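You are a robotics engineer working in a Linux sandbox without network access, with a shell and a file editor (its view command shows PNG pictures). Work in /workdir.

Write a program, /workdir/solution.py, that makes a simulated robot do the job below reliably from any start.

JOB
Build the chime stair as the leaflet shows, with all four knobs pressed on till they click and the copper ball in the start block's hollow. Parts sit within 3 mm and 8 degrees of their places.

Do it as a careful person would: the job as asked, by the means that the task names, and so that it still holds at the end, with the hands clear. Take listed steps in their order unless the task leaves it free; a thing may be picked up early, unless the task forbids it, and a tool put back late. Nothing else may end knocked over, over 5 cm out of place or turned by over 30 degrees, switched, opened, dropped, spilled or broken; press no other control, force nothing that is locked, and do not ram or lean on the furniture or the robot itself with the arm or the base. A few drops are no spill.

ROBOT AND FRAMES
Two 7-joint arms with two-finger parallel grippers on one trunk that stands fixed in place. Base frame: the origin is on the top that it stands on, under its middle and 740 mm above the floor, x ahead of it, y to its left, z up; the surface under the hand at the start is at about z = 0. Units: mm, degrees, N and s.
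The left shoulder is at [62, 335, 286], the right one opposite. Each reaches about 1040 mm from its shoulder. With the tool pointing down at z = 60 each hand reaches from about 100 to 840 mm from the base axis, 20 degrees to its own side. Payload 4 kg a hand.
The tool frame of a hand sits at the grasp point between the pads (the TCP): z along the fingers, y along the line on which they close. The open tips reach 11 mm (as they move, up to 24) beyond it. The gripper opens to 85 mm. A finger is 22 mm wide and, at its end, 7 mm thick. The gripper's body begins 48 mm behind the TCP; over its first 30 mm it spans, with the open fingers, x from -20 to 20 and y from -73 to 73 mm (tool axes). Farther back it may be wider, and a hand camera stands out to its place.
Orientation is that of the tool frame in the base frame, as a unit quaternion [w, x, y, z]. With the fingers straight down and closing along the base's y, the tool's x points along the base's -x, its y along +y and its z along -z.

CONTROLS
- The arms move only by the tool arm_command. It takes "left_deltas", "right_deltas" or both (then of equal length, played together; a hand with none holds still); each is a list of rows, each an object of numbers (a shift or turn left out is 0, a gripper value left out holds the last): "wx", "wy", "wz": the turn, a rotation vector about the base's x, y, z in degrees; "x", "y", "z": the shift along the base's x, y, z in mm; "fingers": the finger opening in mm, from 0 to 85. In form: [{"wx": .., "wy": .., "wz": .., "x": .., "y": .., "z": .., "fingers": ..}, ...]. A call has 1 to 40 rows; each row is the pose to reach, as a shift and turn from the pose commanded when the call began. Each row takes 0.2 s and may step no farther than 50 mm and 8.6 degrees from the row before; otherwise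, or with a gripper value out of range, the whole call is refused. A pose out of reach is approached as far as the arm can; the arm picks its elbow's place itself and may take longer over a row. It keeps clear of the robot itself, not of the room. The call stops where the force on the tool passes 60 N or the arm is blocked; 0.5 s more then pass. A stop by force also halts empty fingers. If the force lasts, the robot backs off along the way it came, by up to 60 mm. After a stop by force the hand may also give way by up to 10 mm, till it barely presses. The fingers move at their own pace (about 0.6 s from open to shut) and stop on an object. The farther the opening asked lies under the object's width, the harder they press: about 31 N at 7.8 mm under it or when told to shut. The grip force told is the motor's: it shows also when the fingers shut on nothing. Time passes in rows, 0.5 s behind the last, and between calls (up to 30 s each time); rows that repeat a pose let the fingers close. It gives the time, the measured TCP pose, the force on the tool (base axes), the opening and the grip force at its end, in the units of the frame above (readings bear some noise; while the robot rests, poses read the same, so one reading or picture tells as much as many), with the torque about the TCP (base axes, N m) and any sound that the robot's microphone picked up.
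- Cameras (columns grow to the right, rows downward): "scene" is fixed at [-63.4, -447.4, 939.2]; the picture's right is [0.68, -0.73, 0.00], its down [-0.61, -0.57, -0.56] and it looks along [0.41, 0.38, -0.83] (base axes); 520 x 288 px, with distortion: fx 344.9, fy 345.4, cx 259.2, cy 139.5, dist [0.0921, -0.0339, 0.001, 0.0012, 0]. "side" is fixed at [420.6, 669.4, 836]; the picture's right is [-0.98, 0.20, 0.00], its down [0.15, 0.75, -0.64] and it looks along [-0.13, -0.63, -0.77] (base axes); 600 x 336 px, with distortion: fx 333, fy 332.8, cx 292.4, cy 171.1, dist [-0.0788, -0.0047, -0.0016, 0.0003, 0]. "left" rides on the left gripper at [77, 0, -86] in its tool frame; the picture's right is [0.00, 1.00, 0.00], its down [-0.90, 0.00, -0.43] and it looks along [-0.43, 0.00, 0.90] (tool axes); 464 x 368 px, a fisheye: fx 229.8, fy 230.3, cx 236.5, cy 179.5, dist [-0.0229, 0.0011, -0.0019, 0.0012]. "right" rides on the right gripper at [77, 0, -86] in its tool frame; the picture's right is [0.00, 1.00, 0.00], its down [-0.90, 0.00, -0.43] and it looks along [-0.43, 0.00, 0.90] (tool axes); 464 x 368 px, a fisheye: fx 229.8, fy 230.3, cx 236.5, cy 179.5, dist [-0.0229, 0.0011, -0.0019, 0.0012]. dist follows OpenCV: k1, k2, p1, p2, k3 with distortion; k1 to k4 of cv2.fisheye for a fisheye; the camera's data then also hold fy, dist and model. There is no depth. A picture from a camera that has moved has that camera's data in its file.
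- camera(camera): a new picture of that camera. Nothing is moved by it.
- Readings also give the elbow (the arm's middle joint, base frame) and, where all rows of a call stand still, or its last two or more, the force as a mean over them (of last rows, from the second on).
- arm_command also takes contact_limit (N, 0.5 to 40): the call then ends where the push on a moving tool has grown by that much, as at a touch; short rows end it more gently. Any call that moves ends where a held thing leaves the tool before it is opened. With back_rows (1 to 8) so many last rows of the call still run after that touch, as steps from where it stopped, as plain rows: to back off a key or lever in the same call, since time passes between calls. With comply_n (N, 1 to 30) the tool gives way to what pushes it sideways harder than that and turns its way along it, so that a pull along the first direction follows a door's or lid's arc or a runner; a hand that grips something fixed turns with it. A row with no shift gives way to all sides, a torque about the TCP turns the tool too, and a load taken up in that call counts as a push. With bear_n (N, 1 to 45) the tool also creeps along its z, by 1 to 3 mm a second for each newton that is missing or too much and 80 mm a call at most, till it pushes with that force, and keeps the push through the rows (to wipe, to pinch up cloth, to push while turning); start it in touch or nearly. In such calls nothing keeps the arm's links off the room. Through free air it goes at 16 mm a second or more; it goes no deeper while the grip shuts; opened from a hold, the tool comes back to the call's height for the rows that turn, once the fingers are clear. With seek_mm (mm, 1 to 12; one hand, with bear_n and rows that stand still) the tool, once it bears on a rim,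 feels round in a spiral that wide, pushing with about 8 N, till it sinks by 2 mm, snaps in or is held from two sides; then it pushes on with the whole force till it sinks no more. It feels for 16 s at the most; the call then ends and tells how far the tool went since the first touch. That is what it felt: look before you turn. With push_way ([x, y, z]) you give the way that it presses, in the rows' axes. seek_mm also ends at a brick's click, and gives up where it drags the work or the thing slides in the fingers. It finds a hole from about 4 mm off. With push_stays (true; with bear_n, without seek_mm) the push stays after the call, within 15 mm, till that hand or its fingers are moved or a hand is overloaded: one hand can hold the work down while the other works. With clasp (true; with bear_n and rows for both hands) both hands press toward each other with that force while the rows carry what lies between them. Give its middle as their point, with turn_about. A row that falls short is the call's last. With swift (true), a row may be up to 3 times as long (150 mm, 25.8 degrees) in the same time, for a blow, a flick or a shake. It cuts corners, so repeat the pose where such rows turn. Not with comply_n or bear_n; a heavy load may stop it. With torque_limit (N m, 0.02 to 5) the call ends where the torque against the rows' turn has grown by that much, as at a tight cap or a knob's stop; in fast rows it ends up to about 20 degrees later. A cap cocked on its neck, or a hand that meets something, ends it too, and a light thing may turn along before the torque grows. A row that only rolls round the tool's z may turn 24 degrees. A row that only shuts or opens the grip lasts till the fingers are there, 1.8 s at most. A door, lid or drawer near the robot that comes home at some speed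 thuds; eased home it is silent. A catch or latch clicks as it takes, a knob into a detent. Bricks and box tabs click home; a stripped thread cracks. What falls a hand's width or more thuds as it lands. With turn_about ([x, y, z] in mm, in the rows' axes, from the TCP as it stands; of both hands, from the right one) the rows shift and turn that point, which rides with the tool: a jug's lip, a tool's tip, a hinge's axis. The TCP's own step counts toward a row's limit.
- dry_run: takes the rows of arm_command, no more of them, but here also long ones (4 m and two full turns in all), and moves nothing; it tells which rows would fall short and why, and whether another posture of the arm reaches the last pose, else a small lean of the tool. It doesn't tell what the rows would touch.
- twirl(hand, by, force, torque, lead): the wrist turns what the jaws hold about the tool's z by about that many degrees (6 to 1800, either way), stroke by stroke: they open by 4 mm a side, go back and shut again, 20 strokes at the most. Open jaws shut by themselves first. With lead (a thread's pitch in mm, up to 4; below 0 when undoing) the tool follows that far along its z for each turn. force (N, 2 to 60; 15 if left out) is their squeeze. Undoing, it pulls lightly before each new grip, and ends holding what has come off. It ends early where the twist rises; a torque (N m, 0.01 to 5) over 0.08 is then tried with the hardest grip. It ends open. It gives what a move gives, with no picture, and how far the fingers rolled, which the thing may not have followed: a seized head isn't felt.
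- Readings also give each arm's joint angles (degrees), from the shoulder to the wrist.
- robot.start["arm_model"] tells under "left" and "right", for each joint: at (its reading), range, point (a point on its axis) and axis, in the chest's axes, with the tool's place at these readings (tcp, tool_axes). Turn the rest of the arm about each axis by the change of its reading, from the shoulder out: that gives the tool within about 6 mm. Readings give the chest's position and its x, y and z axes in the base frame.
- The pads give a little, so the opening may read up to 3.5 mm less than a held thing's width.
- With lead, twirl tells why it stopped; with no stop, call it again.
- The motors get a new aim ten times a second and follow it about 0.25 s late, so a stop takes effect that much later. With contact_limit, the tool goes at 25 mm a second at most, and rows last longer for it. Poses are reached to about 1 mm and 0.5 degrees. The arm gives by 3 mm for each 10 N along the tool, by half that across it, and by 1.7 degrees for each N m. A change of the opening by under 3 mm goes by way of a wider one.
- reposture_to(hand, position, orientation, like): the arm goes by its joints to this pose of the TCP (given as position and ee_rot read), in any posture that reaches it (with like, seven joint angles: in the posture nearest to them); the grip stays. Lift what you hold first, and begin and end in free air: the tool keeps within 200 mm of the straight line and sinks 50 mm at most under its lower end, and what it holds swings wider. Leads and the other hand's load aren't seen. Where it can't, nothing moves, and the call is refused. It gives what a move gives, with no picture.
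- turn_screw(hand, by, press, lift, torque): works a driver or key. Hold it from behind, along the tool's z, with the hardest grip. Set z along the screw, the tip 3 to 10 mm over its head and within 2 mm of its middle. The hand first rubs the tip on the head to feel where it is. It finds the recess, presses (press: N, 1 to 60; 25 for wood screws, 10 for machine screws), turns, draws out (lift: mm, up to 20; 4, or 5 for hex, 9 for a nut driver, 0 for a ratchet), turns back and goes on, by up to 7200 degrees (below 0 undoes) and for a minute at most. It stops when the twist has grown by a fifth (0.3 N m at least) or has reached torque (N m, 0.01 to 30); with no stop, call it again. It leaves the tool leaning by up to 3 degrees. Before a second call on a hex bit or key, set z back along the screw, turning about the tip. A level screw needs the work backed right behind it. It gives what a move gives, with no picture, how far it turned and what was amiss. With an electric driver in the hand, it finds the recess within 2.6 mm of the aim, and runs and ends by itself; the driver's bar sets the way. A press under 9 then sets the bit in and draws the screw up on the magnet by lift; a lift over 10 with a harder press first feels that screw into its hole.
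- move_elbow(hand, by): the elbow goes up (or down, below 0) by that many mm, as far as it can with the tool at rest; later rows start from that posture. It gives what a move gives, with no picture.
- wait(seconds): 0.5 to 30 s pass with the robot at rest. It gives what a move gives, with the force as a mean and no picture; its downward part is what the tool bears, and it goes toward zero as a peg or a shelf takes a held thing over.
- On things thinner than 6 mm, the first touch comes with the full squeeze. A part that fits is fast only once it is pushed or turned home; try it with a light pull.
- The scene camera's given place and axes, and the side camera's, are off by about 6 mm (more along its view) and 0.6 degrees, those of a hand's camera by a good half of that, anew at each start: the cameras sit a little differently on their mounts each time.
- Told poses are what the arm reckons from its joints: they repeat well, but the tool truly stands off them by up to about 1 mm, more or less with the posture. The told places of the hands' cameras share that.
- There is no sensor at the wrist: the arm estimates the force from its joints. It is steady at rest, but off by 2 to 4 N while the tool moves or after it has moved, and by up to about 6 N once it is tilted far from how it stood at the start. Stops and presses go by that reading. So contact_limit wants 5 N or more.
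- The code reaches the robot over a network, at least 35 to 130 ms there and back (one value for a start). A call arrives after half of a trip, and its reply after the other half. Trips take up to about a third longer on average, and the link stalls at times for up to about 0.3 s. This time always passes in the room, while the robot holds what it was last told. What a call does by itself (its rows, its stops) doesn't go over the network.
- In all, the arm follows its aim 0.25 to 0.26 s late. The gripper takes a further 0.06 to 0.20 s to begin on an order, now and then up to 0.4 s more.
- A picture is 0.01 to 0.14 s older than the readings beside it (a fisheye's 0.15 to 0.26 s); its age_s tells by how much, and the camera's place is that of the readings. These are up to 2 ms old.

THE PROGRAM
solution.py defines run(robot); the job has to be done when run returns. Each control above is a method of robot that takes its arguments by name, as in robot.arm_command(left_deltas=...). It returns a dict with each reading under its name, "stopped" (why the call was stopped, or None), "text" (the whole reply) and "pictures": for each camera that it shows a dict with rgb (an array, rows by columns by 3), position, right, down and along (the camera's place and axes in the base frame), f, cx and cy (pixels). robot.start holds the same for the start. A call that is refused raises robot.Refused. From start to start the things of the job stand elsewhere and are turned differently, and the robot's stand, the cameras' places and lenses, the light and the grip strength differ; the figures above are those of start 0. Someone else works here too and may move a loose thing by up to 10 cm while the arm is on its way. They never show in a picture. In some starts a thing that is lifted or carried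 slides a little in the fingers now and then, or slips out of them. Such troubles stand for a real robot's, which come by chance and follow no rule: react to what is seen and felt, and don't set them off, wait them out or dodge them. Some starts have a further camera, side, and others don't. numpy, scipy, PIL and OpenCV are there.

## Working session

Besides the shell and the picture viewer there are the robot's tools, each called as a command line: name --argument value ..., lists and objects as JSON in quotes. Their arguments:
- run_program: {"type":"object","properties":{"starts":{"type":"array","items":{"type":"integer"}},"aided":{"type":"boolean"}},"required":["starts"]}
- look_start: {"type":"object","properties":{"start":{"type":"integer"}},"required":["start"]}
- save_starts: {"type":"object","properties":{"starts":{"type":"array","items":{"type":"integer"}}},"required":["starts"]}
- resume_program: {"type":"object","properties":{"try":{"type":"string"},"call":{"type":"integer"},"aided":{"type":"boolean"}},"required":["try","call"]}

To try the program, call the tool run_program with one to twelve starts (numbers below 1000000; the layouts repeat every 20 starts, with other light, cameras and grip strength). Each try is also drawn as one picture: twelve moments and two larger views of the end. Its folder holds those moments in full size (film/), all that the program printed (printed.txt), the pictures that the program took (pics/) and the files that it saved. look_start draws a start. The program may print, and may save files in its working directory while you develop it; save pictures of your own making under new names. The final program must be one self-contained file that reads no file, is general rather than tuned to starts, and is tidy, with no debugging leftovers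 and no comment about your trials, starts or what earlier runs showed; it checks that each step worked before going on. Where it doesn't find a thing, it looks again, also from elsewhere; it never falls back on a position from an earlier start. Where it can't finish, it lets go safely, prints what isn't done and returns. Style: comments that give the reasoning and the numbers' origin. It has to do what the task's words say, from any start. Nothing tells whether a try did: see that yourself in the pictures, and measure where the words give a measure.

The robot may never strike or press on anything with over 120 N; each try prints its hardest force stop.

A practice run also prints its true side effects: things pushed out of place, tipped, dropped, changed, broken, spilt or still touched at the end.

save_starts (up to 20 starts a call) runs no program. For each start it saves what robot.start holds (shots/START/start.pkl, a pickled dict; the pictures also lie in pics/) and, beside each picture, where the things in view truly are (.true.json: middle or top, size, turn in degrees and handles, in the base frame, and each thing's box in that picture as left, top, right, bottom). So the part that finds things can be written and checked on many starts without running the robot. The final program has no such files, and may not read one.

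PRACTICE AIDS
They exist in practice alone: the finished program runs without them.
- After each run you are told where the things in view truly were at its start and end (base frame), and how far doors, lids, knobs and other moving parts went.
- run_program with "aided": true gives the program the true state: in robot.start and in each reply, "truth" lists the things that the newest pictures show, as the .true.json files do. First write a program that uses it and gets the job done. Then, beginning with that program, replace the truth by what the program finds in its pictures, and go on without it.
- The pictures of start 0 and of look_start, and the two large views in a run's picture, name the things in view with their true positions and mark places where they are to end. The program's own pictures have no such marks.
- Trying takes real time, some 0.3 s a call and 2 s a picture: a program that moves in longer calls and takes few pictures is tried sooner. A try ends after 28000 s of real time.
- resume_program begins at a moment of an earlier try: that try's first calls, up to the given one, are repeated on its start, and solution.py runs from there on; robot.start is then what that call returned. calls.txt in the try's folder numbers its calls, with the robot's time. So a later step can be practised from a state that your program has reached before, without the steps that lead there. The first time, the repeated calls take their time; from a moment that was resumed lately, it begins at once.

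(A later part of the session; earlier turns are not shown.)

```bash
cd /workdir; ls; ls src dev runs; wc -l src/*
```

```text
dev
pics
runs
shots
solution.py
src
start0
tools_show.py
dev:
brief.py
build.py
cal.pkl
ed.py
edgefit.py
fit0.py
he003.npy
kin0.py
lg.py
lib0.py
lint.py
m_base.py
m_parts.py
src_v1
t.py
t1.py
t_detect.py
t_plan.py
t_survey.py
truths.py
util.py

runs:
002_start0
003_start0
004_start0
005_start1
005_start2
005_start3
005_start4
006_start10
006_start13
006_start16
006_start17
006_start18
006_start19
006_start5
006_start7
006_start8
006_start9
007_start0
007_start10
007_start4
007_start8
008_start1
008_start3
008_start6
008_start9
009_start6
010_start9
011_start20
011_start21
011_start22
011_start23
011_start24
011_start25
011_start26
011_start27
011_start28
011_start29
011_start30
011_start31

src:
a_frames.py
b_shapes.py
c_vision.py
d_arm.py
e_parts.py
f_scene.py
g_job.py
y_dev.py
   85 src/a_frames.py
  377 src/b_shapes.py
  248 src/c_vision.py
  147 src/d_arm.py
  176 src/e_parts.py
  110 src/f_scene.py
  531 src/g_job.py
   64 src/y_dev.py
 1738 total
```

```bash
cd /workdir; cat src/a_frames.py src/b_shapes.py
```

```text
"""Build the chime stair with two arms and their hand cameras.

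Every part is an edge model. It is found by sweeping that model over the pictures and
measured by fitting it to their edges. Just above its seat, the held part and the work are
measured in one picture, so that the errors of arm and camera cancel; force does the rest.

Lengths are in mm, angles in degrees, forces in N. Poses are 4 x 4 matrices. The parts'
sizes were measured by fitting these same models to close pictures from many sides.
"""
import collections
import functools
import itertools
import math
import re

import cv2
import numpy as np
from numpy.linalg import inv, norm
from scipy.spatial.transform import Rotation


# ---------------------------------------------------------------- poses

X, Y, Z = np.eye(3)


def placed(position, rotation):
    T = np.eye(4)
    T[:3, :3], T[:3, 3] = rotation.as_matrix(), position
    return T


def pose(x=0.0, y=0.0, z=0.0, wx=0.0, wy=0.0, wz=0.0):
    """The pose with this shift and this rotation vector."""
    return placed((x, y, z), Rotation.from_rotvec([wx, wy, wz], degrees=True))


def numbers(T):
    """The inverse of pose()."""
    return np.r_[T[:3, 3], Rotation.from_matrix(T[:3, :3]).as_rotvec(degrees=True)]


def apply(T, points):
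    return np.asarray(points, float) @ T[:3, :3].T + T[:3, 3]


def raised(T, height):
    return pose(z=height) @ T


def bearing(vector):
    """The direction of a vector, seen from above."""
    return math.degrees(math.atan2(vector[1], vector[0]))


def heading(T):
    return bearing(T[:3, 0])


def levelled(T, z):
    return pose(T[0, 3], T[1, 3], z, wz=heading(T))


def apart(A, B):
    """The level distance between two poses."""
    return norm(A[:2, 3] - B[:2, 3])


def turned(A, B):
    """The angle between two poses."""
    return norm(numbers(inv(A) @ B)[3:])


def wrap(angle):
    return (angle + 180) % 360 - 180


def unit(v):
    return v / (norm(v, axis=-1, keepdims=True) + 1e-12)


def spoke(angle):
    return np.array([math.cos(math.radians(angle)), math.sin(math.radians(angle)), 0.0])


# ---------------------------------------------------------------- shapes

# An edge lies between a face and its neighbour. An OUTLINE shows only while the neighbour is
# turned away from the camera, a CREASE only while it is not, and a RIM in both cases.
OUTLINE, RIM, CREASE = -1, 0, 1

# Tints: the mix of red, green and blue in which a face stands out from what is beside it.
LIGHT = (0.33, 0.33, 0.33)
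DARK = (-0.33, -0.33, -0.33)
PLANK = (1.0, 0.0, -0.3)
WOOD = (0.8, 0.0, -0.8)
GREEN = (-0.5, 1.0, -0.5)
COPPER = (1.0, -0.2, -0.8)


class Shape:
    """Points on a thing's edges, for the cameras, and boxes that fill it, for hiding and
    for collisions. The origin is under its middle. It looks the same after `period` degrees."""

    def __init__(self, period=360, convex=False):
        self.period = period
        self.convex = convex                # if so, it can't hide an edge that faces the camera
        self.edges = np.zeros((0, 13))      # point, face's normal, neighbour's normal, tint, kind
        self.solids = []                    # (pose, half sizes)
        self.hue = None                     # in degrees, where only its colour tells it from others

    def dot(self, point, face, neighbour, tint, kind):
        self.edges = np.vstack([self.edges, np.r_[point, face, neighbour, tint, kind]])

    def line(self, a, b, face, neighbour, tint, kind, spacing=3.0):
        a, b = np.asarray(a, float), np.asarray(b, float)
        count = max(1, round(norm(b - a) / spacing) - 1)
        for k in range(1, count + 1):
            self.dot(a + (b - a) * k / (count + 1), face, neighbour, tint, kind)

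    def rectangle(self, T, a, b, tint, kind, hollow=False, inset=0.0, spacing=3.0):
        """The edge of a face 2a by 2b in the xy plane of T, or of a hollow in that plane."""
        for out, along, far, half in ((X, Y, a, b), (Y, X, b, a)):
            for s in (-1, 1):
                ends = apply(T, [s * far * out + e * (half - inset) * along for e in (-1, 1)])
                outward = T[:3, :3] @ out * (-s if hollow else s)
                self.line(*ends, T[:3, 2], outward, tint, kind, spacing)

    def ring(self, centre, radius, tint, kind, hollow=False, count=16):
        for out in map(spoke, np.arange(count) * 360 / count):
            self.dot(centre + radius * out, Z, -out if hollow else out, tint, kind)

    def solid(self, xs, ys, zs, T=np.eye(4)):
        spans = np.array([xs, ys, zs], float)
        self.solids.append((T @ pose(*spans.mean(1)), np.ptp(spans, axis=1) / 2))

    def brick(self, a, b, height, tint, creases=None):
        """A box 2a by 2b that stands on the origin."""
        self.rectangle(pose(z=height), a, b, tint, OUTLINE)
        if creases:
            self.rectangle(pose(z=height), a, b, creases, CREASE)
        for angle, far, half in ((0, a, b), (90, b, a), (180, a, b), (270, b, a)):
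            side = pose(wz=angle) @ pose(far, 0, height / 2, wy=90)
            self.rectangle(side, height / 2, half, tint, OUTLINE)

    def drum(self, x, y, radius, bottom, top, tint=None, lid=True, foot=False):
        """An upright cylinder: as a prism of 24 sides for its edges, and of 8 for its solid."""
        if radius < 4:
            self.solid((x - radius, x + radius), (y - radius, y + radius), (bottom, top))
        else:
            a, b = radius * 0.92, radius * 0.38
            for angle in (0, 45, 90, 135):
                self.solid((-a, a), (-b, b), (bottom, top), pose(x, y, wz=angle))
        if tint is None:
            return
        for angle in range(0, 360, 15):
            out = spoke(angle)
            low, high = (np.array([x, y, z]) + radius * out for z in (bottom, top))
            for s in (-7.5, 7.5):
                self.line(low, high, spoke(angle + s), spoke(angle - s), tint, OUTLINE, 2.5)
            if foot:
                self.dot(low, out, -Z, tint, OUTLINE)
        if lid:
            self.ring((x, y, top), radius, tint, OUTLINE, count=24 if radius > 4 else 12)

    def add(self, other, T):
        """Make another shape, at T, a piece of this one."""
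        edges = other.edges.copy()
        edges[:, :3] = apply(T, edges[:, :3])
        for k in (3, 6):
            edges[:, k:k + 3] = edges[:, k:k + 3] @ T[:3, :3].T
        self.edges = np.vstack([self.edges, edges])
        self.solids += [(T @ S, half) for S, half in other.solids]

    def facing(self, eye):
        """The edge points that are turned so as to show from `eye`."""
        sight = eye - self.edges[:, :3]
        face = (sight * self.edges[:, 3:6]).sum(1)
        neighbour = (sight * self.edges[:, 6:9]).sum(1)
        return self.edges[(face > 0) & (neighbour * self.edges[:, 12] >= 0)]

    def skin(self):
        """Points all over the solids, close together on the small ones."""
        points = []
        for T, half in self.solids:
            spacing = np.clip(half.min(), 4, 12)
            axes = [np.linspace(-h, h, 2 + int(2 * h / spacing)) for h in half]
            grid = np.stack(np.meshgrid(*axes), -1).reshape(-1, 3)
            points.append(apply(T, grid[(np.abs(grid) > half - 1e-6).any(1)]))
        return np.vstack(points)


class Sphere(Shape):
    def __init__(self, radius, tint):
        super().__init__(period=0, convex=True)
        self.radius = radius
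        self.ring((0, 0, radius), radius, tint, RIM, count=24)
        self.drum(0, 0, radius, 0, 2 * radius)

    def facing(self, eye):
        """A ball's outline is the ring that lies across the line of sight. Its outermost
        0.45 mm mirror the surroundings and so lose their colour."""
        sight = unit(eye - self.radius * Z)
        across = unit(np.cross(sight, [0.6, 0.8, 0.0]))
        edges = self.edges.copy()
        edges[:, 6:9] = self.edges[:, 6:8] @ np.array([across, np.cross(sight, across)])
        edges[:, 3:6] = sight
        edges[:, :3] = self.radius * Z + (self.radius - 0.45) * edges[:, 6:9]
        return edges


BASE_TOP = 22.0
SEAT = 16.0             # height of the floors of grooves and pockets
TRAY_FLOOR, TRAY_RIM, RAILS = 4.0, 10.5, 13.0
STEP = 27.0             # length of a stringer's step; each is 8 lower than the last
WASHER = 2.0            # a bar rests on washers this high
GROOVES = [pose(0, s * 35.3, SEAT, wz=-s * 4.88) for s in (-1, 1)]
BAR_LENGTHS = (150.0, 141.6, 133.6, 122.5, 115.7, 106.1)
BAR_COLOURS = {         # hue and tint
    'red': (2, (1.0, -0.5, -0.5)), 'orange': (27, (0.8, 0.0, -0.8)),
    'yellow': (53, (0.5, 0.5, -1.0)), 'green': (136, (-0.8, 0.8, 0.0)),
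    'blue': (220, (-0.8, 0.0, 0.8)), 'purple': (272, (0.2, -0.9, 0.7))}
EYES = (np.array([-98.0, 0, 57]), np.array([98.0, 0, 0]))       # undersides of a fence's eyes
EYE_HEIGHT = 14.0
POST = 21.8             # a post stands this high over its collar
HOLLOW = 3.0            # depth of the ball's hollow


def step_top(k):
    return 64.0 - 8 * k


def base_shape():
    """x runs from START to END; the grooves draw together towards END."""
    shape = Shape()
    top = pose(z=BASE_TOP)
    shape.rectangle(top, 134.5, 74.5, PLANK, RIM, inset=6, spacing=5)
    for groove in GROOVES:
        shape.rectangle(raised(groove, BASE_TOP - SEAT), 81.5, 6.35, PLANK, RIM, hollow=True)
    shape.rectangle(top @ pose(-106), 22.4, 25.45, PLANK, RIM, hollow=True)
    shape.rectangle(top @ pose(106), 21.4, 25.45, PLANK, RIM, hollow=True)
    shape.solid((-135, 135), (-75, 75), (0, BASE_TOP))
    return shape


def stringer_shape():
    """x runs from the high end to the low one."""
    shape = Shape()
    for k in range(6):
        top, a, b = step_top(k), (k - 3) * STEP, (k - 2) * STEP
        pin = (k - 2.5) * 27.1
        shape.solid((a, b), (-6, 6), (0, top))
        shape.drum(pin, 0, 1.7, top, top + 12)
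        shape.ring((pin, 0, top + WASHER), 5.0, DARK, OUTLINE, count=12)
        shape.ring((pin, 0, top), 5.0, DARK, CREASE, count=12)
        for side in (-Y, Y):
            shape.line((a, 0, top) + 6 * side, (b, 0, top) + 6 * side, Z, side, WOOD, OUTLINE)
            shape.line((a, 0, top) + 6 * side, (b, 0, top) + 6 * side, Z, side, PLANK, CREASE)
            shape.line((a, 0, 0) + 6 * side, (b, 0, 0) + 6 * side, side, -Z, WOOD, OUTLINE, 7)
        shape.line((b, -6, top), (b, 6, top), Z, X, PLANK, CREASE, 2)
    for end, top in ((-X, step_top(0)), (X, step_top(5))):
        foot = 81 * end
        shape.line(foot - 6 * Y, foot + 6 * Y, end, -Z, WOOD, OUTLINE, 2)
        shape.line(foot + (0, -6, top), foot + (0, 6, top), Z, end, WOOD, OUTLINE, 2)
        for side in (-Y, Y):
            for faces in ((end, side), (side, end)):
                shape.line(foot + 6 * side, foot + 6 * side + top * Z, *faces, WOOD, OUTLINE)
    shape.line((-81, -6, step_top(0)), (-81, 6, step_top(0)), Z, -X, PLANK, CREASE, 2)
    return shape


def bar_shape(k, hue, tint):
    """The bar for step k; it is long along y, and its holes match the pins on that step."""
    shape = Shape(period=180)
    shape.hue, half = hue, BAR_LENGTHS[k] / 2
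    shape.brick(11, half, 5, tint)
    shape.solid((-11, 11), (-half, half), (0, 5))
    for s in (-1, 1):
        shape.ring((0, s * (35.35 - (k - 2.5) * 2.305), 5), 2.55, DARK, RIM, count=12)
    return shape


def add_posts(shape, x, foot, collar):
    """Two posts, each with a collar on which a fence's eye rests."""
    for y in (-16, 16):
        shape.drum(x, y, 7, foot, collar)
        shape.ring((x, y, collar), 7, LIGHT, RIM)
        shape.drum(x, y, 3, collar, collar + POST - 1, LIGHT, lid=False)
        shape.ring((x, y, collar + POST - 0.5), 2.8, LIGHT, OUTLINE, count=12)


def block_shape():
    shape = Shape()
    shape.brick(22, 25, 78, LIGHT, creases=LIGHT)
    shape.solid((-22, 22), (-25, 25), (0, 78))
    shape.ring((-12, 0, 78), 6.6, LIGHT, RIM, hollow=True)
    add_posts(shape, 8, 78, 84.7)
    return shape


def box_shape():
    shape = Shape()
    shape.brick(21, 25, 25, LIGHT, creases=LIGHT)
    shape.rectangle(pose(z=25), 18, 22, LIGHT, RIM, hollow=True)
    for s in (-1, 1):
        shape.solid((s * 18, s * 21), (-25, 25), (0, 25))
        shape.solid((-21, 21), (s * 22, s * 25), (0, 25))
    shape.solid((-21, 21), (-25, 25), (0, 3))
    add_posts(shape, -8, 3, 27.7)
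    return shape


def fence_shape():
    """Two eyes and, between them, a rail 8 by 8 that falls by 0.29 for each mm."""
    shape = Shape()
    for x, y, z in EYES:
        shape.drum(x, y, 7, z, z + EYE_HEIGHT, GREEN, foot=True)
        shape.ring((x, y, z + EYE_HEIGHT), 3.4, GREEN, RIM, hollow=True, count=12)
    slope = pose(0, 0, 36, wy=math.degrees(math.atan(0.29)))
    shape.solid((-95, 95), (-4, 4), (-3.9, 3.9), slope)
    up = slope[:3, 2]
    for side in (-Y, Y):
        for level, faces in ((3.9, (up, side)), (-3.9, (side, -up))):
            ends = apply(slope, [(x, 0, level) + 4 * side for x in (-92, 92)])
            shape.line(*ends, *faces, GREEN, OUTLINE, 4)
    return shape


def fence_stand_shape():
    """The two pegs on which a fence waits; its origin is the fence's."""
    shape = Shape()
    for x, y, z in EYES:
        shape.drum(x, y, 7, -6, z - 2)
        shape.drum(x, y, 1.5, z, z + 10)
    return shape


def knob_shape():
    shape = Shape(period=0, convex=True)
    shape.drum(0, 0, 7.5, 0, 13, DARK, foot=True)
    return shape


def leaflet_shape():
    """An A3 sheet on a wedge that leans it back by 30 degrees; the origin is its foot."""
    shape = Shape()
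    sheet = pose(wy=-60) @ pose(148.5)
    shape.rectangle(sheet, 148.5, 210, LIGHT, RIM, spacing=10)
    shape.edges = shape.edges[shape.edges[:, 2] < 200]
    shape.solid((-148.5, 148.5), (-210, 210), (-120, 0), sheet)
    shape.solid((90, 200), (-210, 210), (0, 150))
    return shape


def walls_shape():
    """The two walls that meet at the table's far right corner."""
    shape = Shape()
    shape.solid((0, 300), (-300, 1500), (0, 1500))
    shape.solid((-1000, 300), (-300, 0), (0, 1500))
    return shape


def tray_shape(a, b, tint):
    """A tray 2a by 2b: a floor and a thin rim."""
    shape = Shape(period=180)
    shape.rectangle(pose(z=TRAY_RIM), a, b, tint, OUTLINE, inset=6, spacing=8)
    shape.solid((-a, a), (-b, b), (0, TRAY_FLOOR))
    for angle, far, half in ((0, a, b), (90, b, a), (180, a, b), (270, b, a)):
        side = pose(wz=angle)
        foot = apply(side, [(far, 6 - half, 0), (far, half - 6, 0)])
        shape.line(*foot, side[:3, 0], -Z, tint, OUTLINE, 8)
        shape.solid((far - 3, far), (-half, half), (0, TRAY_RIM), side)
    return shape


def pale_tray_shape():
    """Two rails run along it, on which the bars lie."""
    shape = tray_shape(143, 143, LIGHT)
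    for y in (-81, -41):
        shape.solid((-140, 140), (y - 3, y + 3), (0, RAILS))
    return shape


def mounts_shape():
    """The table, the robot's trunk with its pole, and the columns of the two arms."""
    shape = Shape()
    shape.solid((-200, 1200), (-1200, 1200), (-100, 0))
    shape.drum(0, 0, 54, 0, 140)
    shape.drum(-10, 0, 35, 0, 900)
    for y in (-330, 330):
        shape.drum(60, y, 54, 0, 340)
    return shape


def link_shape(length):
    """A link is 46 in radius; the rest is the room that one arm leaves the other."""
    shape = Shape()
    shape.drum(0, 0, 100, -60, length + 60)
    return shape


def tip_reach(gap):
    """How far the finger tips stand beyond the TCP: they swing on links 57 mm long."""
    return math.sqrt(57.15 ** 2 - (gap / 2 - 5.2) ** 2) - 32.8


@functools.lru_cache(maxsize=None)
def hand_shape(gap):
    """Gripper, camera and wrist, in the tool's frame."""
    shape = Shape()
    tip, pad = tip_reach(gap), gap / 2
    for s in (-1, 1):
        shape.solid((-11, 11), (s * pad, s * (pad + 7)), (tip - 6, tip))
        shape.solid((-11, 11), (s * pad, s * (pad + 13.5)), (tip - 40, tip - 6))
        shape.solid((-16, 16), (s * (pad + 3), s * (pad + 27)), (tip - 62, tip - 36))
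        shape.solid((-20, 20), (s * (pad / 2 + 4), s * (pad / 2 + 50)), (-60, tip - 58))
    shape.solid((-20, 20), (-73, 73), (-85, -55))
    shape.solid((-56, 98), (-22, 22), (-122, -84))
    shape.solid((-48, 80), (-48, 48), (-172, -138))
    shape.drum(0, 0, 46, -365, -80)
    return shape


class Solids:
    """The solids of several (shape, pose) pairs, ready for tests with many points."""

    def __init__(self, placed):
        solids = [(T @ S, half) for shape, T in placed for S, half in shape.solids]
        self.centre = np.array([T[:3, 3] for T, _ in solids]).reshape(-1, 3)
        self.axes = np.array([T[:3, :3] for T, _ in solids]).reshape(-1, 3, 3)
        self.half = np.array([half for _, half in solids]).reshape(-1, 3)

    def near(self, low, high):
        """Those that may reach into the box between two corners."""
        extent = np.einsum('kij,kj->ki', np.abs(self.axes), self.half)
        some = ((self.centre + extent > low) & (self.centre - extent < high)).all(1)
        return self.centre[some, None], self.axes[some], self.half[some, None]

    def clearance(self, points, enough):
        """The least distance from the points to a solid (below 0: inside), up to `enough`."""
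        least = enough
        for centre, axes, half in zip(*self.near(points.min(0) - enough, points.max(0) + enough)):
            out = np.abs((points - centre) @ axes) - half
            worst = out.max(1)
            close = worst < least
            if close.any():
                outside = norm(np.maximum(out[close], 0), axis=1)
                least = min(least, (outside + np.minimum(worst[close], 0)).min())
        return least

    def hide(self, points, eye, margin):
        """Which points are hidden from `eye` by a solid that is grown by `margin`."""
        ends = np.vstack([points, eye])
        centre, axes, half = self.near(ends.min(0) - 2, ends.max(0) + 2)
        start = (points - centre) @ axes
        way = (eye - centre) @ axes - start + 1e-9
        a, b = (-half - margin - start) / way, (half + margin - start) / way
        enter, leave = np.minimum(a, b).max(2), np.maximum(a, b).min(2)
        return ((enter < leave) & (leave > 0) & (enter < 1)).any(0)
```

```bash
cd /workdir; cat src/c_vision.py src/d_arm.py
```

```text
# ---------------------------------------------------------------- vision

CAMERA = pose(77, 0, -86, wy=-25.5) @ pose(wz=90)       # a hand camera, in its tool's frame


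class Guess:
    """A pose to be fitted, and how far it may be off along and about the axes of `pivot`,
    a frame that rides with it."""

    def __init__(self, T, spread, pivot=np.eye(4)):
        self.pivot = pivot
        self.frame = self.prior = T @ pivot
        self.spread = np.array(spread, float)

    @property
    def T(self):
        return self.frame @ inv(self.pivot)

    def strayed(self):
        return numbers(inv(self.prior) @ self.frame)


class View:
    """A picture of a hand's fisheye camera."""

    def __init__(self, picture, tcp, mount, gap):
        self.focal = np.array([picture['f'], picture['fy']])
        self.middle = np.array([picture['cx'], picture['cy']])
        self.distortion = np.array(picture['dist'], float)
        # The camera's axes are told more finely than the tool's; the place is the tool's.
        axes = np.array([picture['right'], picture['down'], picture['along']]).T
        self.tool = placed(tcp, Rotation.from_matrix(axes @ CAMERA[:3, :3].T))
        self.mount = mount                  # how the camera truly sits, against its told place
        self.error = Guess(np.eye(4), [0.4] * 3 + [0.08] * 3)       # the arm's own error here
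        rgb = np.asarray(picture['rgb'], np.float32)
        self.light = rgb * rgb / 255        # blurred edges are even-sided only in linear light
        self.log = np.log(rgb + 8)          # steps in this don't depend on lamp or colour cast
        self.free = self.free_area(gap)

    @property
    def T(self):
        return self.tool @ CAMERA @ self.error.T @ self.mount.T

    @property
    def eye(self):
        return self.T[:3, 3]

    def project(self, points):
        q = apply(inv(self.T), points)
        r = np.hypot(q[..., 0], q[..., 1]) + 1e-9
        angle = np.arctan2(r, q[..., 2])
        bent = angle * np.polyval(np.r_[self.distortion[::-1], 1], angle * angle)
        return q[..., :2] * (bent / r)[..., None] * self.focal + self.middle

    def free_area(self, gap):
        """The pixels inside the lens's circle that don't show the hand itself."""
        free = np.zeros(self.log.shape[:2], np.uint8)
        cv2.circle(free, tuple(int(v) for v in self.middle), int(1.05 * self.focal[0]), 1, -1)
        free[:3] = free[-3:] = free[:, :3] = free[:, -3:] = 0
        corners = np.array(list(itertools.product((-1, 0, 1), repeat=3)))
        for T, half in hand_shape(round(gap)).solids[:9]:
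            pixels = self.project(apply(self.tool @ T, corners * half))
            cv2.fillConvexPoly(free, cv2.convexHull(pixels.round().astype(np.int32)), 0)
        return cv2.erode(free, np.ones((7, 7), np.uint8))

    def sample(self, image, pixels, mode=cv2.INTER_LINEAR):
        return cv2.remap(image, pixels.astype(np.float32), None, mode)

    def shows(self, points):
        pixels = self.project(np.reshape(points, (-1, 1, 3)))
        return self.sample(self.free, pixels, cv2.INTER_NEAREST)[:, 0] > 0

    def hue_miss(self, shape, T):
        """How far the hue of a shape's middle is from what it should be. Where a channel is
        burnt out, the hue is false; so the dimmer half of the points is asked."""
        points = apply(T, shape.skin * [0.6, 0.8, 1])
        points = points[self.shows(points)]
        if len(points) < len(shape.skin) / 4:
            return math.nan
        rgb = np.sqrt(self.sample(self.light, self.project(points[:, None]))[:, 0])
        dim = np.median(rgb[rgb.max(1) <= np.median(rgb.max(1))], axis=0)
        return abs(wrap(cv2.cvtColor(dim[None, None], cv2.COLOR_RGB2HSV)[0, 0, 0] - shape.hue))

    def table_corner(self):
        """The table is bluer than the walls, by 4 to 10 percent. Ahead and to the right, find
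        where that ends. None if the picture doesn't show it."""
        xs, ys = np.arange(150.0, 900, 5), np.arange(-200.0, -900, -5)
        pixels = self.project(np.dstack([*np.meshgrid(xs, ys), np.zeros((len(ys), len(xs)))]))
        blue = self.sample(self.log @ np.float32([-1, 0.5, 0.5]), pixels)
        free = self.sample(self.free, pixels, cv2.INTER_NEAREST) > 0

        def foot(ticks, lines, masks):
            # The upper quartile of a line is the table's, even if a tray lies across most of it.
            profile = [np.percentile(line[mask], 75) if mask.sum() > 8 else math.nan
                       for line, mask in zip(lines, masks)]
            fall = np.nan_to_num(np.convolve(profile, [-1] * 6 + [1] * 6, 'valid') / 6)
            steps = np.flatnonzero(fall > 0.02)         # the last one is the wall's
            return ticks[steps[-1] + 2] if len(steps) else None

        y = foot(ys, blue[:, xs < 650], free[:, xs < 650])
        if y is None:
            return None
        rows = (ys > y + 20) & (ys < y + 250)
        x = foot(xs[xs > 600], blue[rows][:, xs > 600].T, free[rows][:, xs > 600].T)
        return None if x is None else pose(x, y)

    def find_edges(self, shape, T, others, reach):
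        """Look across each visible edge of a shape, within `reach` pixels, for the step in its
        tint. Gives the points, the edges' normals in the picture, the offsets in pixels, and
        weights from 0 (no step) to 1 (a step of about a fifth of the brightness)."""
        edges = shape.facing(apply(inv(T), self.eye))
        points = apply(T, edges[:, :3])
        face, out = edges[:, 3:6] @ T[:3, :3].T, edges[:, 6:9] @ T[:3, :3].T
        pixels = self.project(points)
        along = self.project(points + unit(np.cross(face, out))) - pixels
        seen = self.shows(points) & (norm(along, axis=1) > 0.2)
        seen[seen] = ~others.hide(points[seen], self.eye, np.array([1.2, 1.2, -1.0]))
        if not shape.convex:
            seen[seen] = ~Solids([(shape, T)]).hide(points[seen], self.eye, -0.5)
        if not seen.any():
            return np.zeros((0, 3)), np.zeros((0, 2)), np.zeros(0), np.zeros(0)
        edges, points, pixels, along = edges[seen], points[seen], pixels[seen], unit(along[seen])
        normal = along[:, ::-1] * [-1, 1]
        normal *= np.sign(((self.project(points + out[seen]) - pixels) * normal).sum(1))[:, None]

        at = np.arange(-reach - 2, reach + 2.01, 0.5)
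        across = pixels[:, None] + at[:, None] * normal[:, None]
        # On the shiny ball, the highlight would outweigh the outline in linear light.
        shiny = isinstance(shape, Sphere)
        image = self.log if shiny else self.light
        colour = sum(self.sample(image, across + k * along[:, None]) for k in (-1.2, 0, 1.2))
        value = (colour * edges[:, None, 9:12]).sum(2)
        fall = value[:, :-4] + value[:, 1:-3] - value[:, 3:-1] - value[:, 4:]
        at = at[2:-2]
        peak = (fall[:, 1:-1] >= fall[:, :-2]) & (fall[:, 1:-1] > fall[:, 2:])
        liking = np.where(peak, fall[:, 1:-1] * np.exp(-(at[1:-1] / reach) ** 2), 0)
        rows, best = np.arange(len(points)), liking.argmax(1) + 1
        before, top, after = (fall[rows, best + k] for k in (-1, 0, 1))
        offset = at[best] + 0.25 * (before - after) / np.minimum(before - 2 * top + after, -1e-6)
        contrast = top / (3 if shiny else colour[rows, best + 2].mean(1) + 10)
        weight = np.clip(contrast / 0.25 - 0.15, 0, 1) * (liking.max(1) > 0)
        return points, normal, np.where(weight > 0, offset, 0), weight

    def sweep(self, shape, centre, radius, z, yaws=None, keep=4):
        """Slide and turn a shape's level edges over the plane at height z, within a square
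        round `centre`. Gives the poses that match best."""
        edges = shape.edges[(np.abs(shape.edges[:, 5]) > 0.4) | (shape.edges[:, 8] < -0.9)]
        edges = edges[::1 + len(edges) // 260]
        size = norm(edges[:, :2], axis=1).max()
        cell = float(np.clip(size / 20, 1.5, 4))
        cells, rim = 2 * int(radius / cell) + 1, int(size / cell) + 2
        ticks = (np.arange(cells + 2 * rim) - rim - cells // 2) * cell
        gx, gy = np.meshgrid(centre[0] + ticks, centre[1] + ticks)
        # An edge at the foot of a side shows on the camera's side, like a crease at its top.
        foot = edges[:, 8] < -0.9
        normals = np.where(foot[:, None], edges[:, 3:5], edges[:, 6:8])
        kinds = np.where(foot, CREASE, edges[:, 12])
        slopes, answers = {}, {}

        def answer(level, tint, kind, sector):
            """Real part: the step in this direction. Imaginary part: whether it is in view."""
            if (level, tint) not in slopes:
                pixels = self.project(np.dstack([gx, gy, np.full_like(gx, z + level)]))
                image = self.sample(self.log @ np.float32(tint), pixels)
                slopes[level, tint] = (np.gradient(cv2.GaussianBlur(image, (0, 0), 0.8)),
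                                       self.sample(self.free, pixels, cv2.INTER_NEAREST) > 0)
            if (level, tint, kind, sector) not in answers:
                (dy, dx), free = slopes[level, tint]
                nx, ny, _ = spoke(sector * 22.5)
                free = free & (kind * (nx * (self.eye[0] - gx) + ny * (self.eye[1] - gy)) >= 0)
                step = np.tanh(-(nx * dx + ny * dy) / 0.08)
                answers[level, tint, kind, sector] = (free * (step + 1j)).astype(np.complex64)
            return answers[level, tint, kind, sector]

        if yaws is None:
            yaws = np.arange(0, max(shape.period, 1), min(10, 80 * cell / size))
        keys = [(4 * round(e[2] / 4), tuple(e[9:12]), kind) for e, kind in zip(edges, kinds)]
        best, best_yaw = np.full((cells, cells), -1.0), np.zeros((cells, cells))
        for yaw in yaws:
            places = (apply(pose(wz=yaw), edges[:, :3]) / cell).round().astype(int) + rim
            sectors = np.round((np.degrees(np.arctan2(*normals.T[::-1])) + yaw) / 22.5) % 16
            total = np.zeros((cells, cells), np.complex64)
            for (i, j, _), key, sector in zip(places, keys, sectors):
                total += answer(*key, sector)[j:j + cells, i:i + cells]
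            score = total.real / (total.imag + 0.2 * len(edges))
            best_yaw[score > best] = yaw
            best = np.maximum(best, score)
        found = []
        for _ in range(keep):
            j, i = np.unravel_index(best.argmax(), best.shape)
            if best[j, i] > 0.15:
                found.append(pose(gx[0, i + rim], gy[j + rim, 0], z, wz=best_yaw[j, i]))
            cv2.circle(best, (int(i), int(j)), int(min(size + 3, 20) / cell), -1, -1)
        return found


def fit(views, things, others=(), reaches=(5, 3, 2, 1.5), calibrate=False):
    """Move the guesses in `things`, a list of (shape, Guess), until their edges lie on those
    in the views: robust Gauss-Newton, with a search that narrows from round to round.
    `others` are (shape, pose) pairs that may stand in the way. With `calibrate`, the camera's
    mount and the arm's error in each view are fitted too.
    Gives for each thing the share of its visible edge points that were met; a thing of which
    little is in view gets a low share."""
    guesses = [guess for _, guess in things]
    if calibrate:
        guesses += [view.error for view in views] + list({view.mount for view in views})
    column = {guess: 6 * k for k, guess in enumerate(guesses)}
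    # Blur and shadows make a thing look a little fatter or leaner than it is, which must not be
    # taken for its distance. So each gets one more unknown: that growth, of 0.3 pixels or so.
    growth = np.zeros(len(things))
    stiffness = np.concatenate([*(guess.spread for guess in guesses), growth + 0.3]) ** -2.0
    for reach in reaches:
        slopes, offsets, weights, owners = [], [], [], []
        for k, (shape, guess) in enumerate(things):
            rest = Solids([*others, *((s, g.T) for s, g in things if g is not guess)])
            for view in views:
                points, normal, offset, weight = view.find_edges(shape, guess.T, rest, reach)
                pixels = view.project(points)
                pull = np.stack([((view.project(points + 0.1 * axis) - pixels) * normal).sum(1)
                                 for axis in (X, Y, Z)], 1) / 0.1
                slope = np.zeros((len(points), len(stiffness)))
                slope[:, k - len(things)] = 1
                for link, T, sign in ((guess, guess.frame, 1), (view.error, view.T, -1),
                                      (view.mount, view.T, -1)):
                    if link in column:
                        lever = np.radians(np.cross(points - T[:3, 3], pull))
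                        slope[:, column[link]:column[link] + 6] = sign * np.hstack(
                            [pull @ T[:3, :3], lever @ T[:3, :3]])
                slopes.append(slope)
                offsets.append(offset)
                weights.append(weight)
                owners.append(np.full(len(points), k))
        J, offset, weight, owner = map(np.concatenate, (slopes, offsets, weights, owners))
        strayed = np.concatenate([*(guess.strayed() for guess in guesses), growth])
        step, miss = np.zeros(len(stiffness)), offset * 0
        for _ in range(8):
            # Neighbouring points share their errors, so each counts as good to 0.7 pixels only.
            trust = weight / (1 + (miss / max(0.4, reach / 5)) ** 2) / 0.7 ** 2
            step = np.linalg.solve(J.T @ (J * trust[:, None]) + np.diag(stiffness),
                                   J.T @ (trust * offset) - stiffness * strayed)
            miss = offset - J @ step
        for guess in guesses:
            guess.frame = guess.frame @ pose(*step[column[guess]:column[guess] + 6])
    met = np.minimum(2 * weight, 1) * (np.abs(miss) < 0.8)
    return [met[owner == k].sum() / ((owner == k).sum() + np.clip(len(shape.edges) / 20, 8, 15))
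            for k, (shape, _) in enumerate(things)]


# ---------------------------------------------------------------- arms

class Trouble(Exception):
    """A step didn't go as planned."""


# From the robot's arm model: the links from shoulder to elbow, to wrist, to TCP.
UPPER_ARM, FOREARM, HAND = 421.0, 314.5, 310.0

OPEN_BY = 13            # the fingers pass a part this much wider than it is
SQUEEZE = 8             # asking for this much less than the width gives the full 31 N


def downward(x, y, z, facing):
    """The tool pointing down, with its camera on the side that `facing` tells."""
    return pose(x, y, z, wz=facing) @ pose(wx=180)


class Arm:
    def __init__(self, robot, side):
        self.robot, self.side = robot, side
        self.sign = 1 if side == 'left' else -1
        self.shoulder = np.array([60.0, 330 * self.sign, 286])
        self.mount = Guess(np.eye(4), [4] * 3 + [0.5] * 3)
        self.load = None                    # the part in its fingers
        self.read(robot.start)

    def read(self, reply):
        w, x, y, z = reply[self.side + '_ee_rot']
        self.T = placed(reply[self.side + '_position'], Rotation.from_quat([x, y, z, w]))
        self.gap = reply[self.side + '_finger_gap']
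        self.clicked = bool(re.search('heard:.*(snap|click)', reply['text']))
        self.force = np.array(reply[self.side + '_contact_force'])  #DBG
        log(self, reply)  #DBG
        if self.load and not self.holds(self.load.grip):
            self.load.last_seen, self.load.strayed = self.T @ self.load.held, True
            self.load = None
            self.look()  #DBG
            raise Trouble('it slipped out of the fingers')
        return reply.get('stopped')

    def call(self, control, **arguments):
        """Use one of the robot's controls. Tells why it stopped early, if it did."""
        try:
            return self.read(getattr(self.robot, control)(**arguments))
        except self.robot.Refused as refusal:
            raise Trouble(f'the robot refused a move ({refusal})') from None

    def holds(self, grip):
        """The pads give, so the opening reads up to 3.5 mm under the width."""
        return -4.5 < self.gap - grip.width < 2.5

    def posture(self, T):
        """The joint angles for a pose with the elbow straight up, where it is clear of the
        walls and the work; None if that needs a joint within a few degrees of its end."""
        wrist = T[:3, 3] - HAND * T[:3, 2] - self.shoulder
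        cosine = (wrist @ wrist - UPPER_ARM ** 2 - FOREARM ** 2) / (2 * UPPER_ARM * FOREARM)
        if not -0.8 < cosine < 0.93:
            return None
        elbow = math.acos(cosine)
        lift = (math.atan2(math.hypot(*wrist[:2]), wrist[2])
                - math.atan2(FOREARM * math.sin(elbow), UPPER_ARM + FOREARM * cosine))
        swing, lift, elbow = np.degrees([math.atan2(wrist[1], wrist[0]), lift, elbow])
        R = (pose(wz=swing) @ pose(wy=lift + elbow))[:3, :3].T @ T[:3, :3]
        twist, bend, roll = np.degrees([math.atan2(R[1, 2], R[0, 2]), math.acos(R[2, 2]),
                                        math.atan2(R[2, 1], -R[2, 0])])
        s = self.sign
        joints = np.array([-s * swing, lift, 0, elbow, s * twist, bend, wrap(s * roll + 180)])
        if abs(swing) > 130 or abs(twist) > 110 or not 12 < bend < 112 or abs(joints[6]) > 166:
            return None
        return joints

    def links(self, joints):
        """The poses of upper arm, forearm and tool: the inverse of posture()."""
        swing, lift, _, elbow, twist, bend, roll = joints
        s = self.sign
        upper = pose(*self.shoulder, wz=-s * swing) @ pose(wy=lift)
        fore = upper @ pose(z=UPPER_ARM, wy=elbow)
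        wrist = fore @ pose(z=FOREARM, wz=s * twist) @ pose(wy=bend)
        return upper, fore, wrist @ pose(z=HAND, wz=s * roll - 180)

    def body(self, T):
        """The arm with its tool at T, as (shape, pose) pairs."""
        shapes = link_shape(UPPER_ARM), link_shape(FOREARM), hand_shape(85)
        return list(zip(shapes, self.links(self.posture(T))))

    def command(self, rows, fingers=None, **options):
        keys = ('x', 'y', 'z', 'wx', 'wy', 'wz')
        grip = {} if fingers is None else {'fingers': float(fingers)}
        options[self.side + '_deltas'] = [dict(zip(keys, map(float, row)), **grip) for row in rows]
        note('cmd', len(rows), np.round(rows[-1], 2), fingers, {k: v for k, v in options.items() if 'deltas' not in k})  #DBG
        return self.call('arm_command', **options)

    def glide(self, shift, turn=(0, 0, 0), step=25.0, **options):
        """A straight move in rows of at most `step` mm, and one more to settle."""
        count = min(39, max(1, math.ceil(norm(shift) / step), math.ceil(norm(turn) / 8)))
        rows = [np.r_[shift, turn] * min(k / count, 1) for k in range(1, count + 2)]
        return self.command(rows, **options)

    def move(self, goal, **options):
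        turn = Rotation.from_matrix(goal[:3, :3] @ self.T[:3, :3].T).as_rotvec(degrees=True)
        return self.glide(goal[:3, 3] - self.T[:3, 3], turn, **options)

    def descend(self, goal, step=5):
        """Go down to where nothing should be, ready to stop at a touch."""
        stopped = self.move(goal, step=step, contact_limit=10)
        if stopped and self.T[2, 3] > goal[2, 3] + 2:
            raise Trouble('something is in the way')
        return stopped

    def trim(self, position, point=(0, 0, 0), within=0.3):
        """Friction in the joints leaves the tool half a mm off or more. Nudge it until `point`,
        which rides with it, is at `position`."""
        for _ in range(4):
            miss = position - apply(self.T, point)
            if norm(miss[:2]) < within and abs(miss[2]) < 0.8:
                return
            self.glide(0.7 * miss)

    def swing(self, goal):
        """Go by the joints. Unlike long rows, this doesn't let the elbow wander off."""
        x, y, z, w = Rotation.from_matrix(goal[:3, :3]).as_quat().tolist()
        note('swing', numbers(goal)[:3].round(), round(heading(goal)), self.posture(goal).round())  #DBG
        stopped = self.call('reposture_to', hand=self.side, position=goal[:3, 3].tolist(),
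                            orientation=[w, x, y, z], like=self.posture(goal).tolist())
        if stopped:
            raise Trouble(stopped)

    def fingers(self, gap):
        self.command(np.zeros((2, 6)), fingers=gap)

    def let_go(self):
        """Open the fingers by less than they took to pass the part, and lift them clear."""
        part, self.load = self.load, None
        self.fingers(part.grip.width + OPEN_BY - 3)
        self.glide(55 * Z, step=12)

    def look(self):
        """The arm creeps on for a moment after a move, and a picture is a quarter second old."""
        self.call('wait', seconds=0.5)
        picture = self.robot.camera(camera=self.side)['pictures'][self.side]
        view = View(picture, self.T[:3, 3], self.mount, self.gap)
        keep(view, self, picture)  #DBG
        self.T = view.tool
        return view
```

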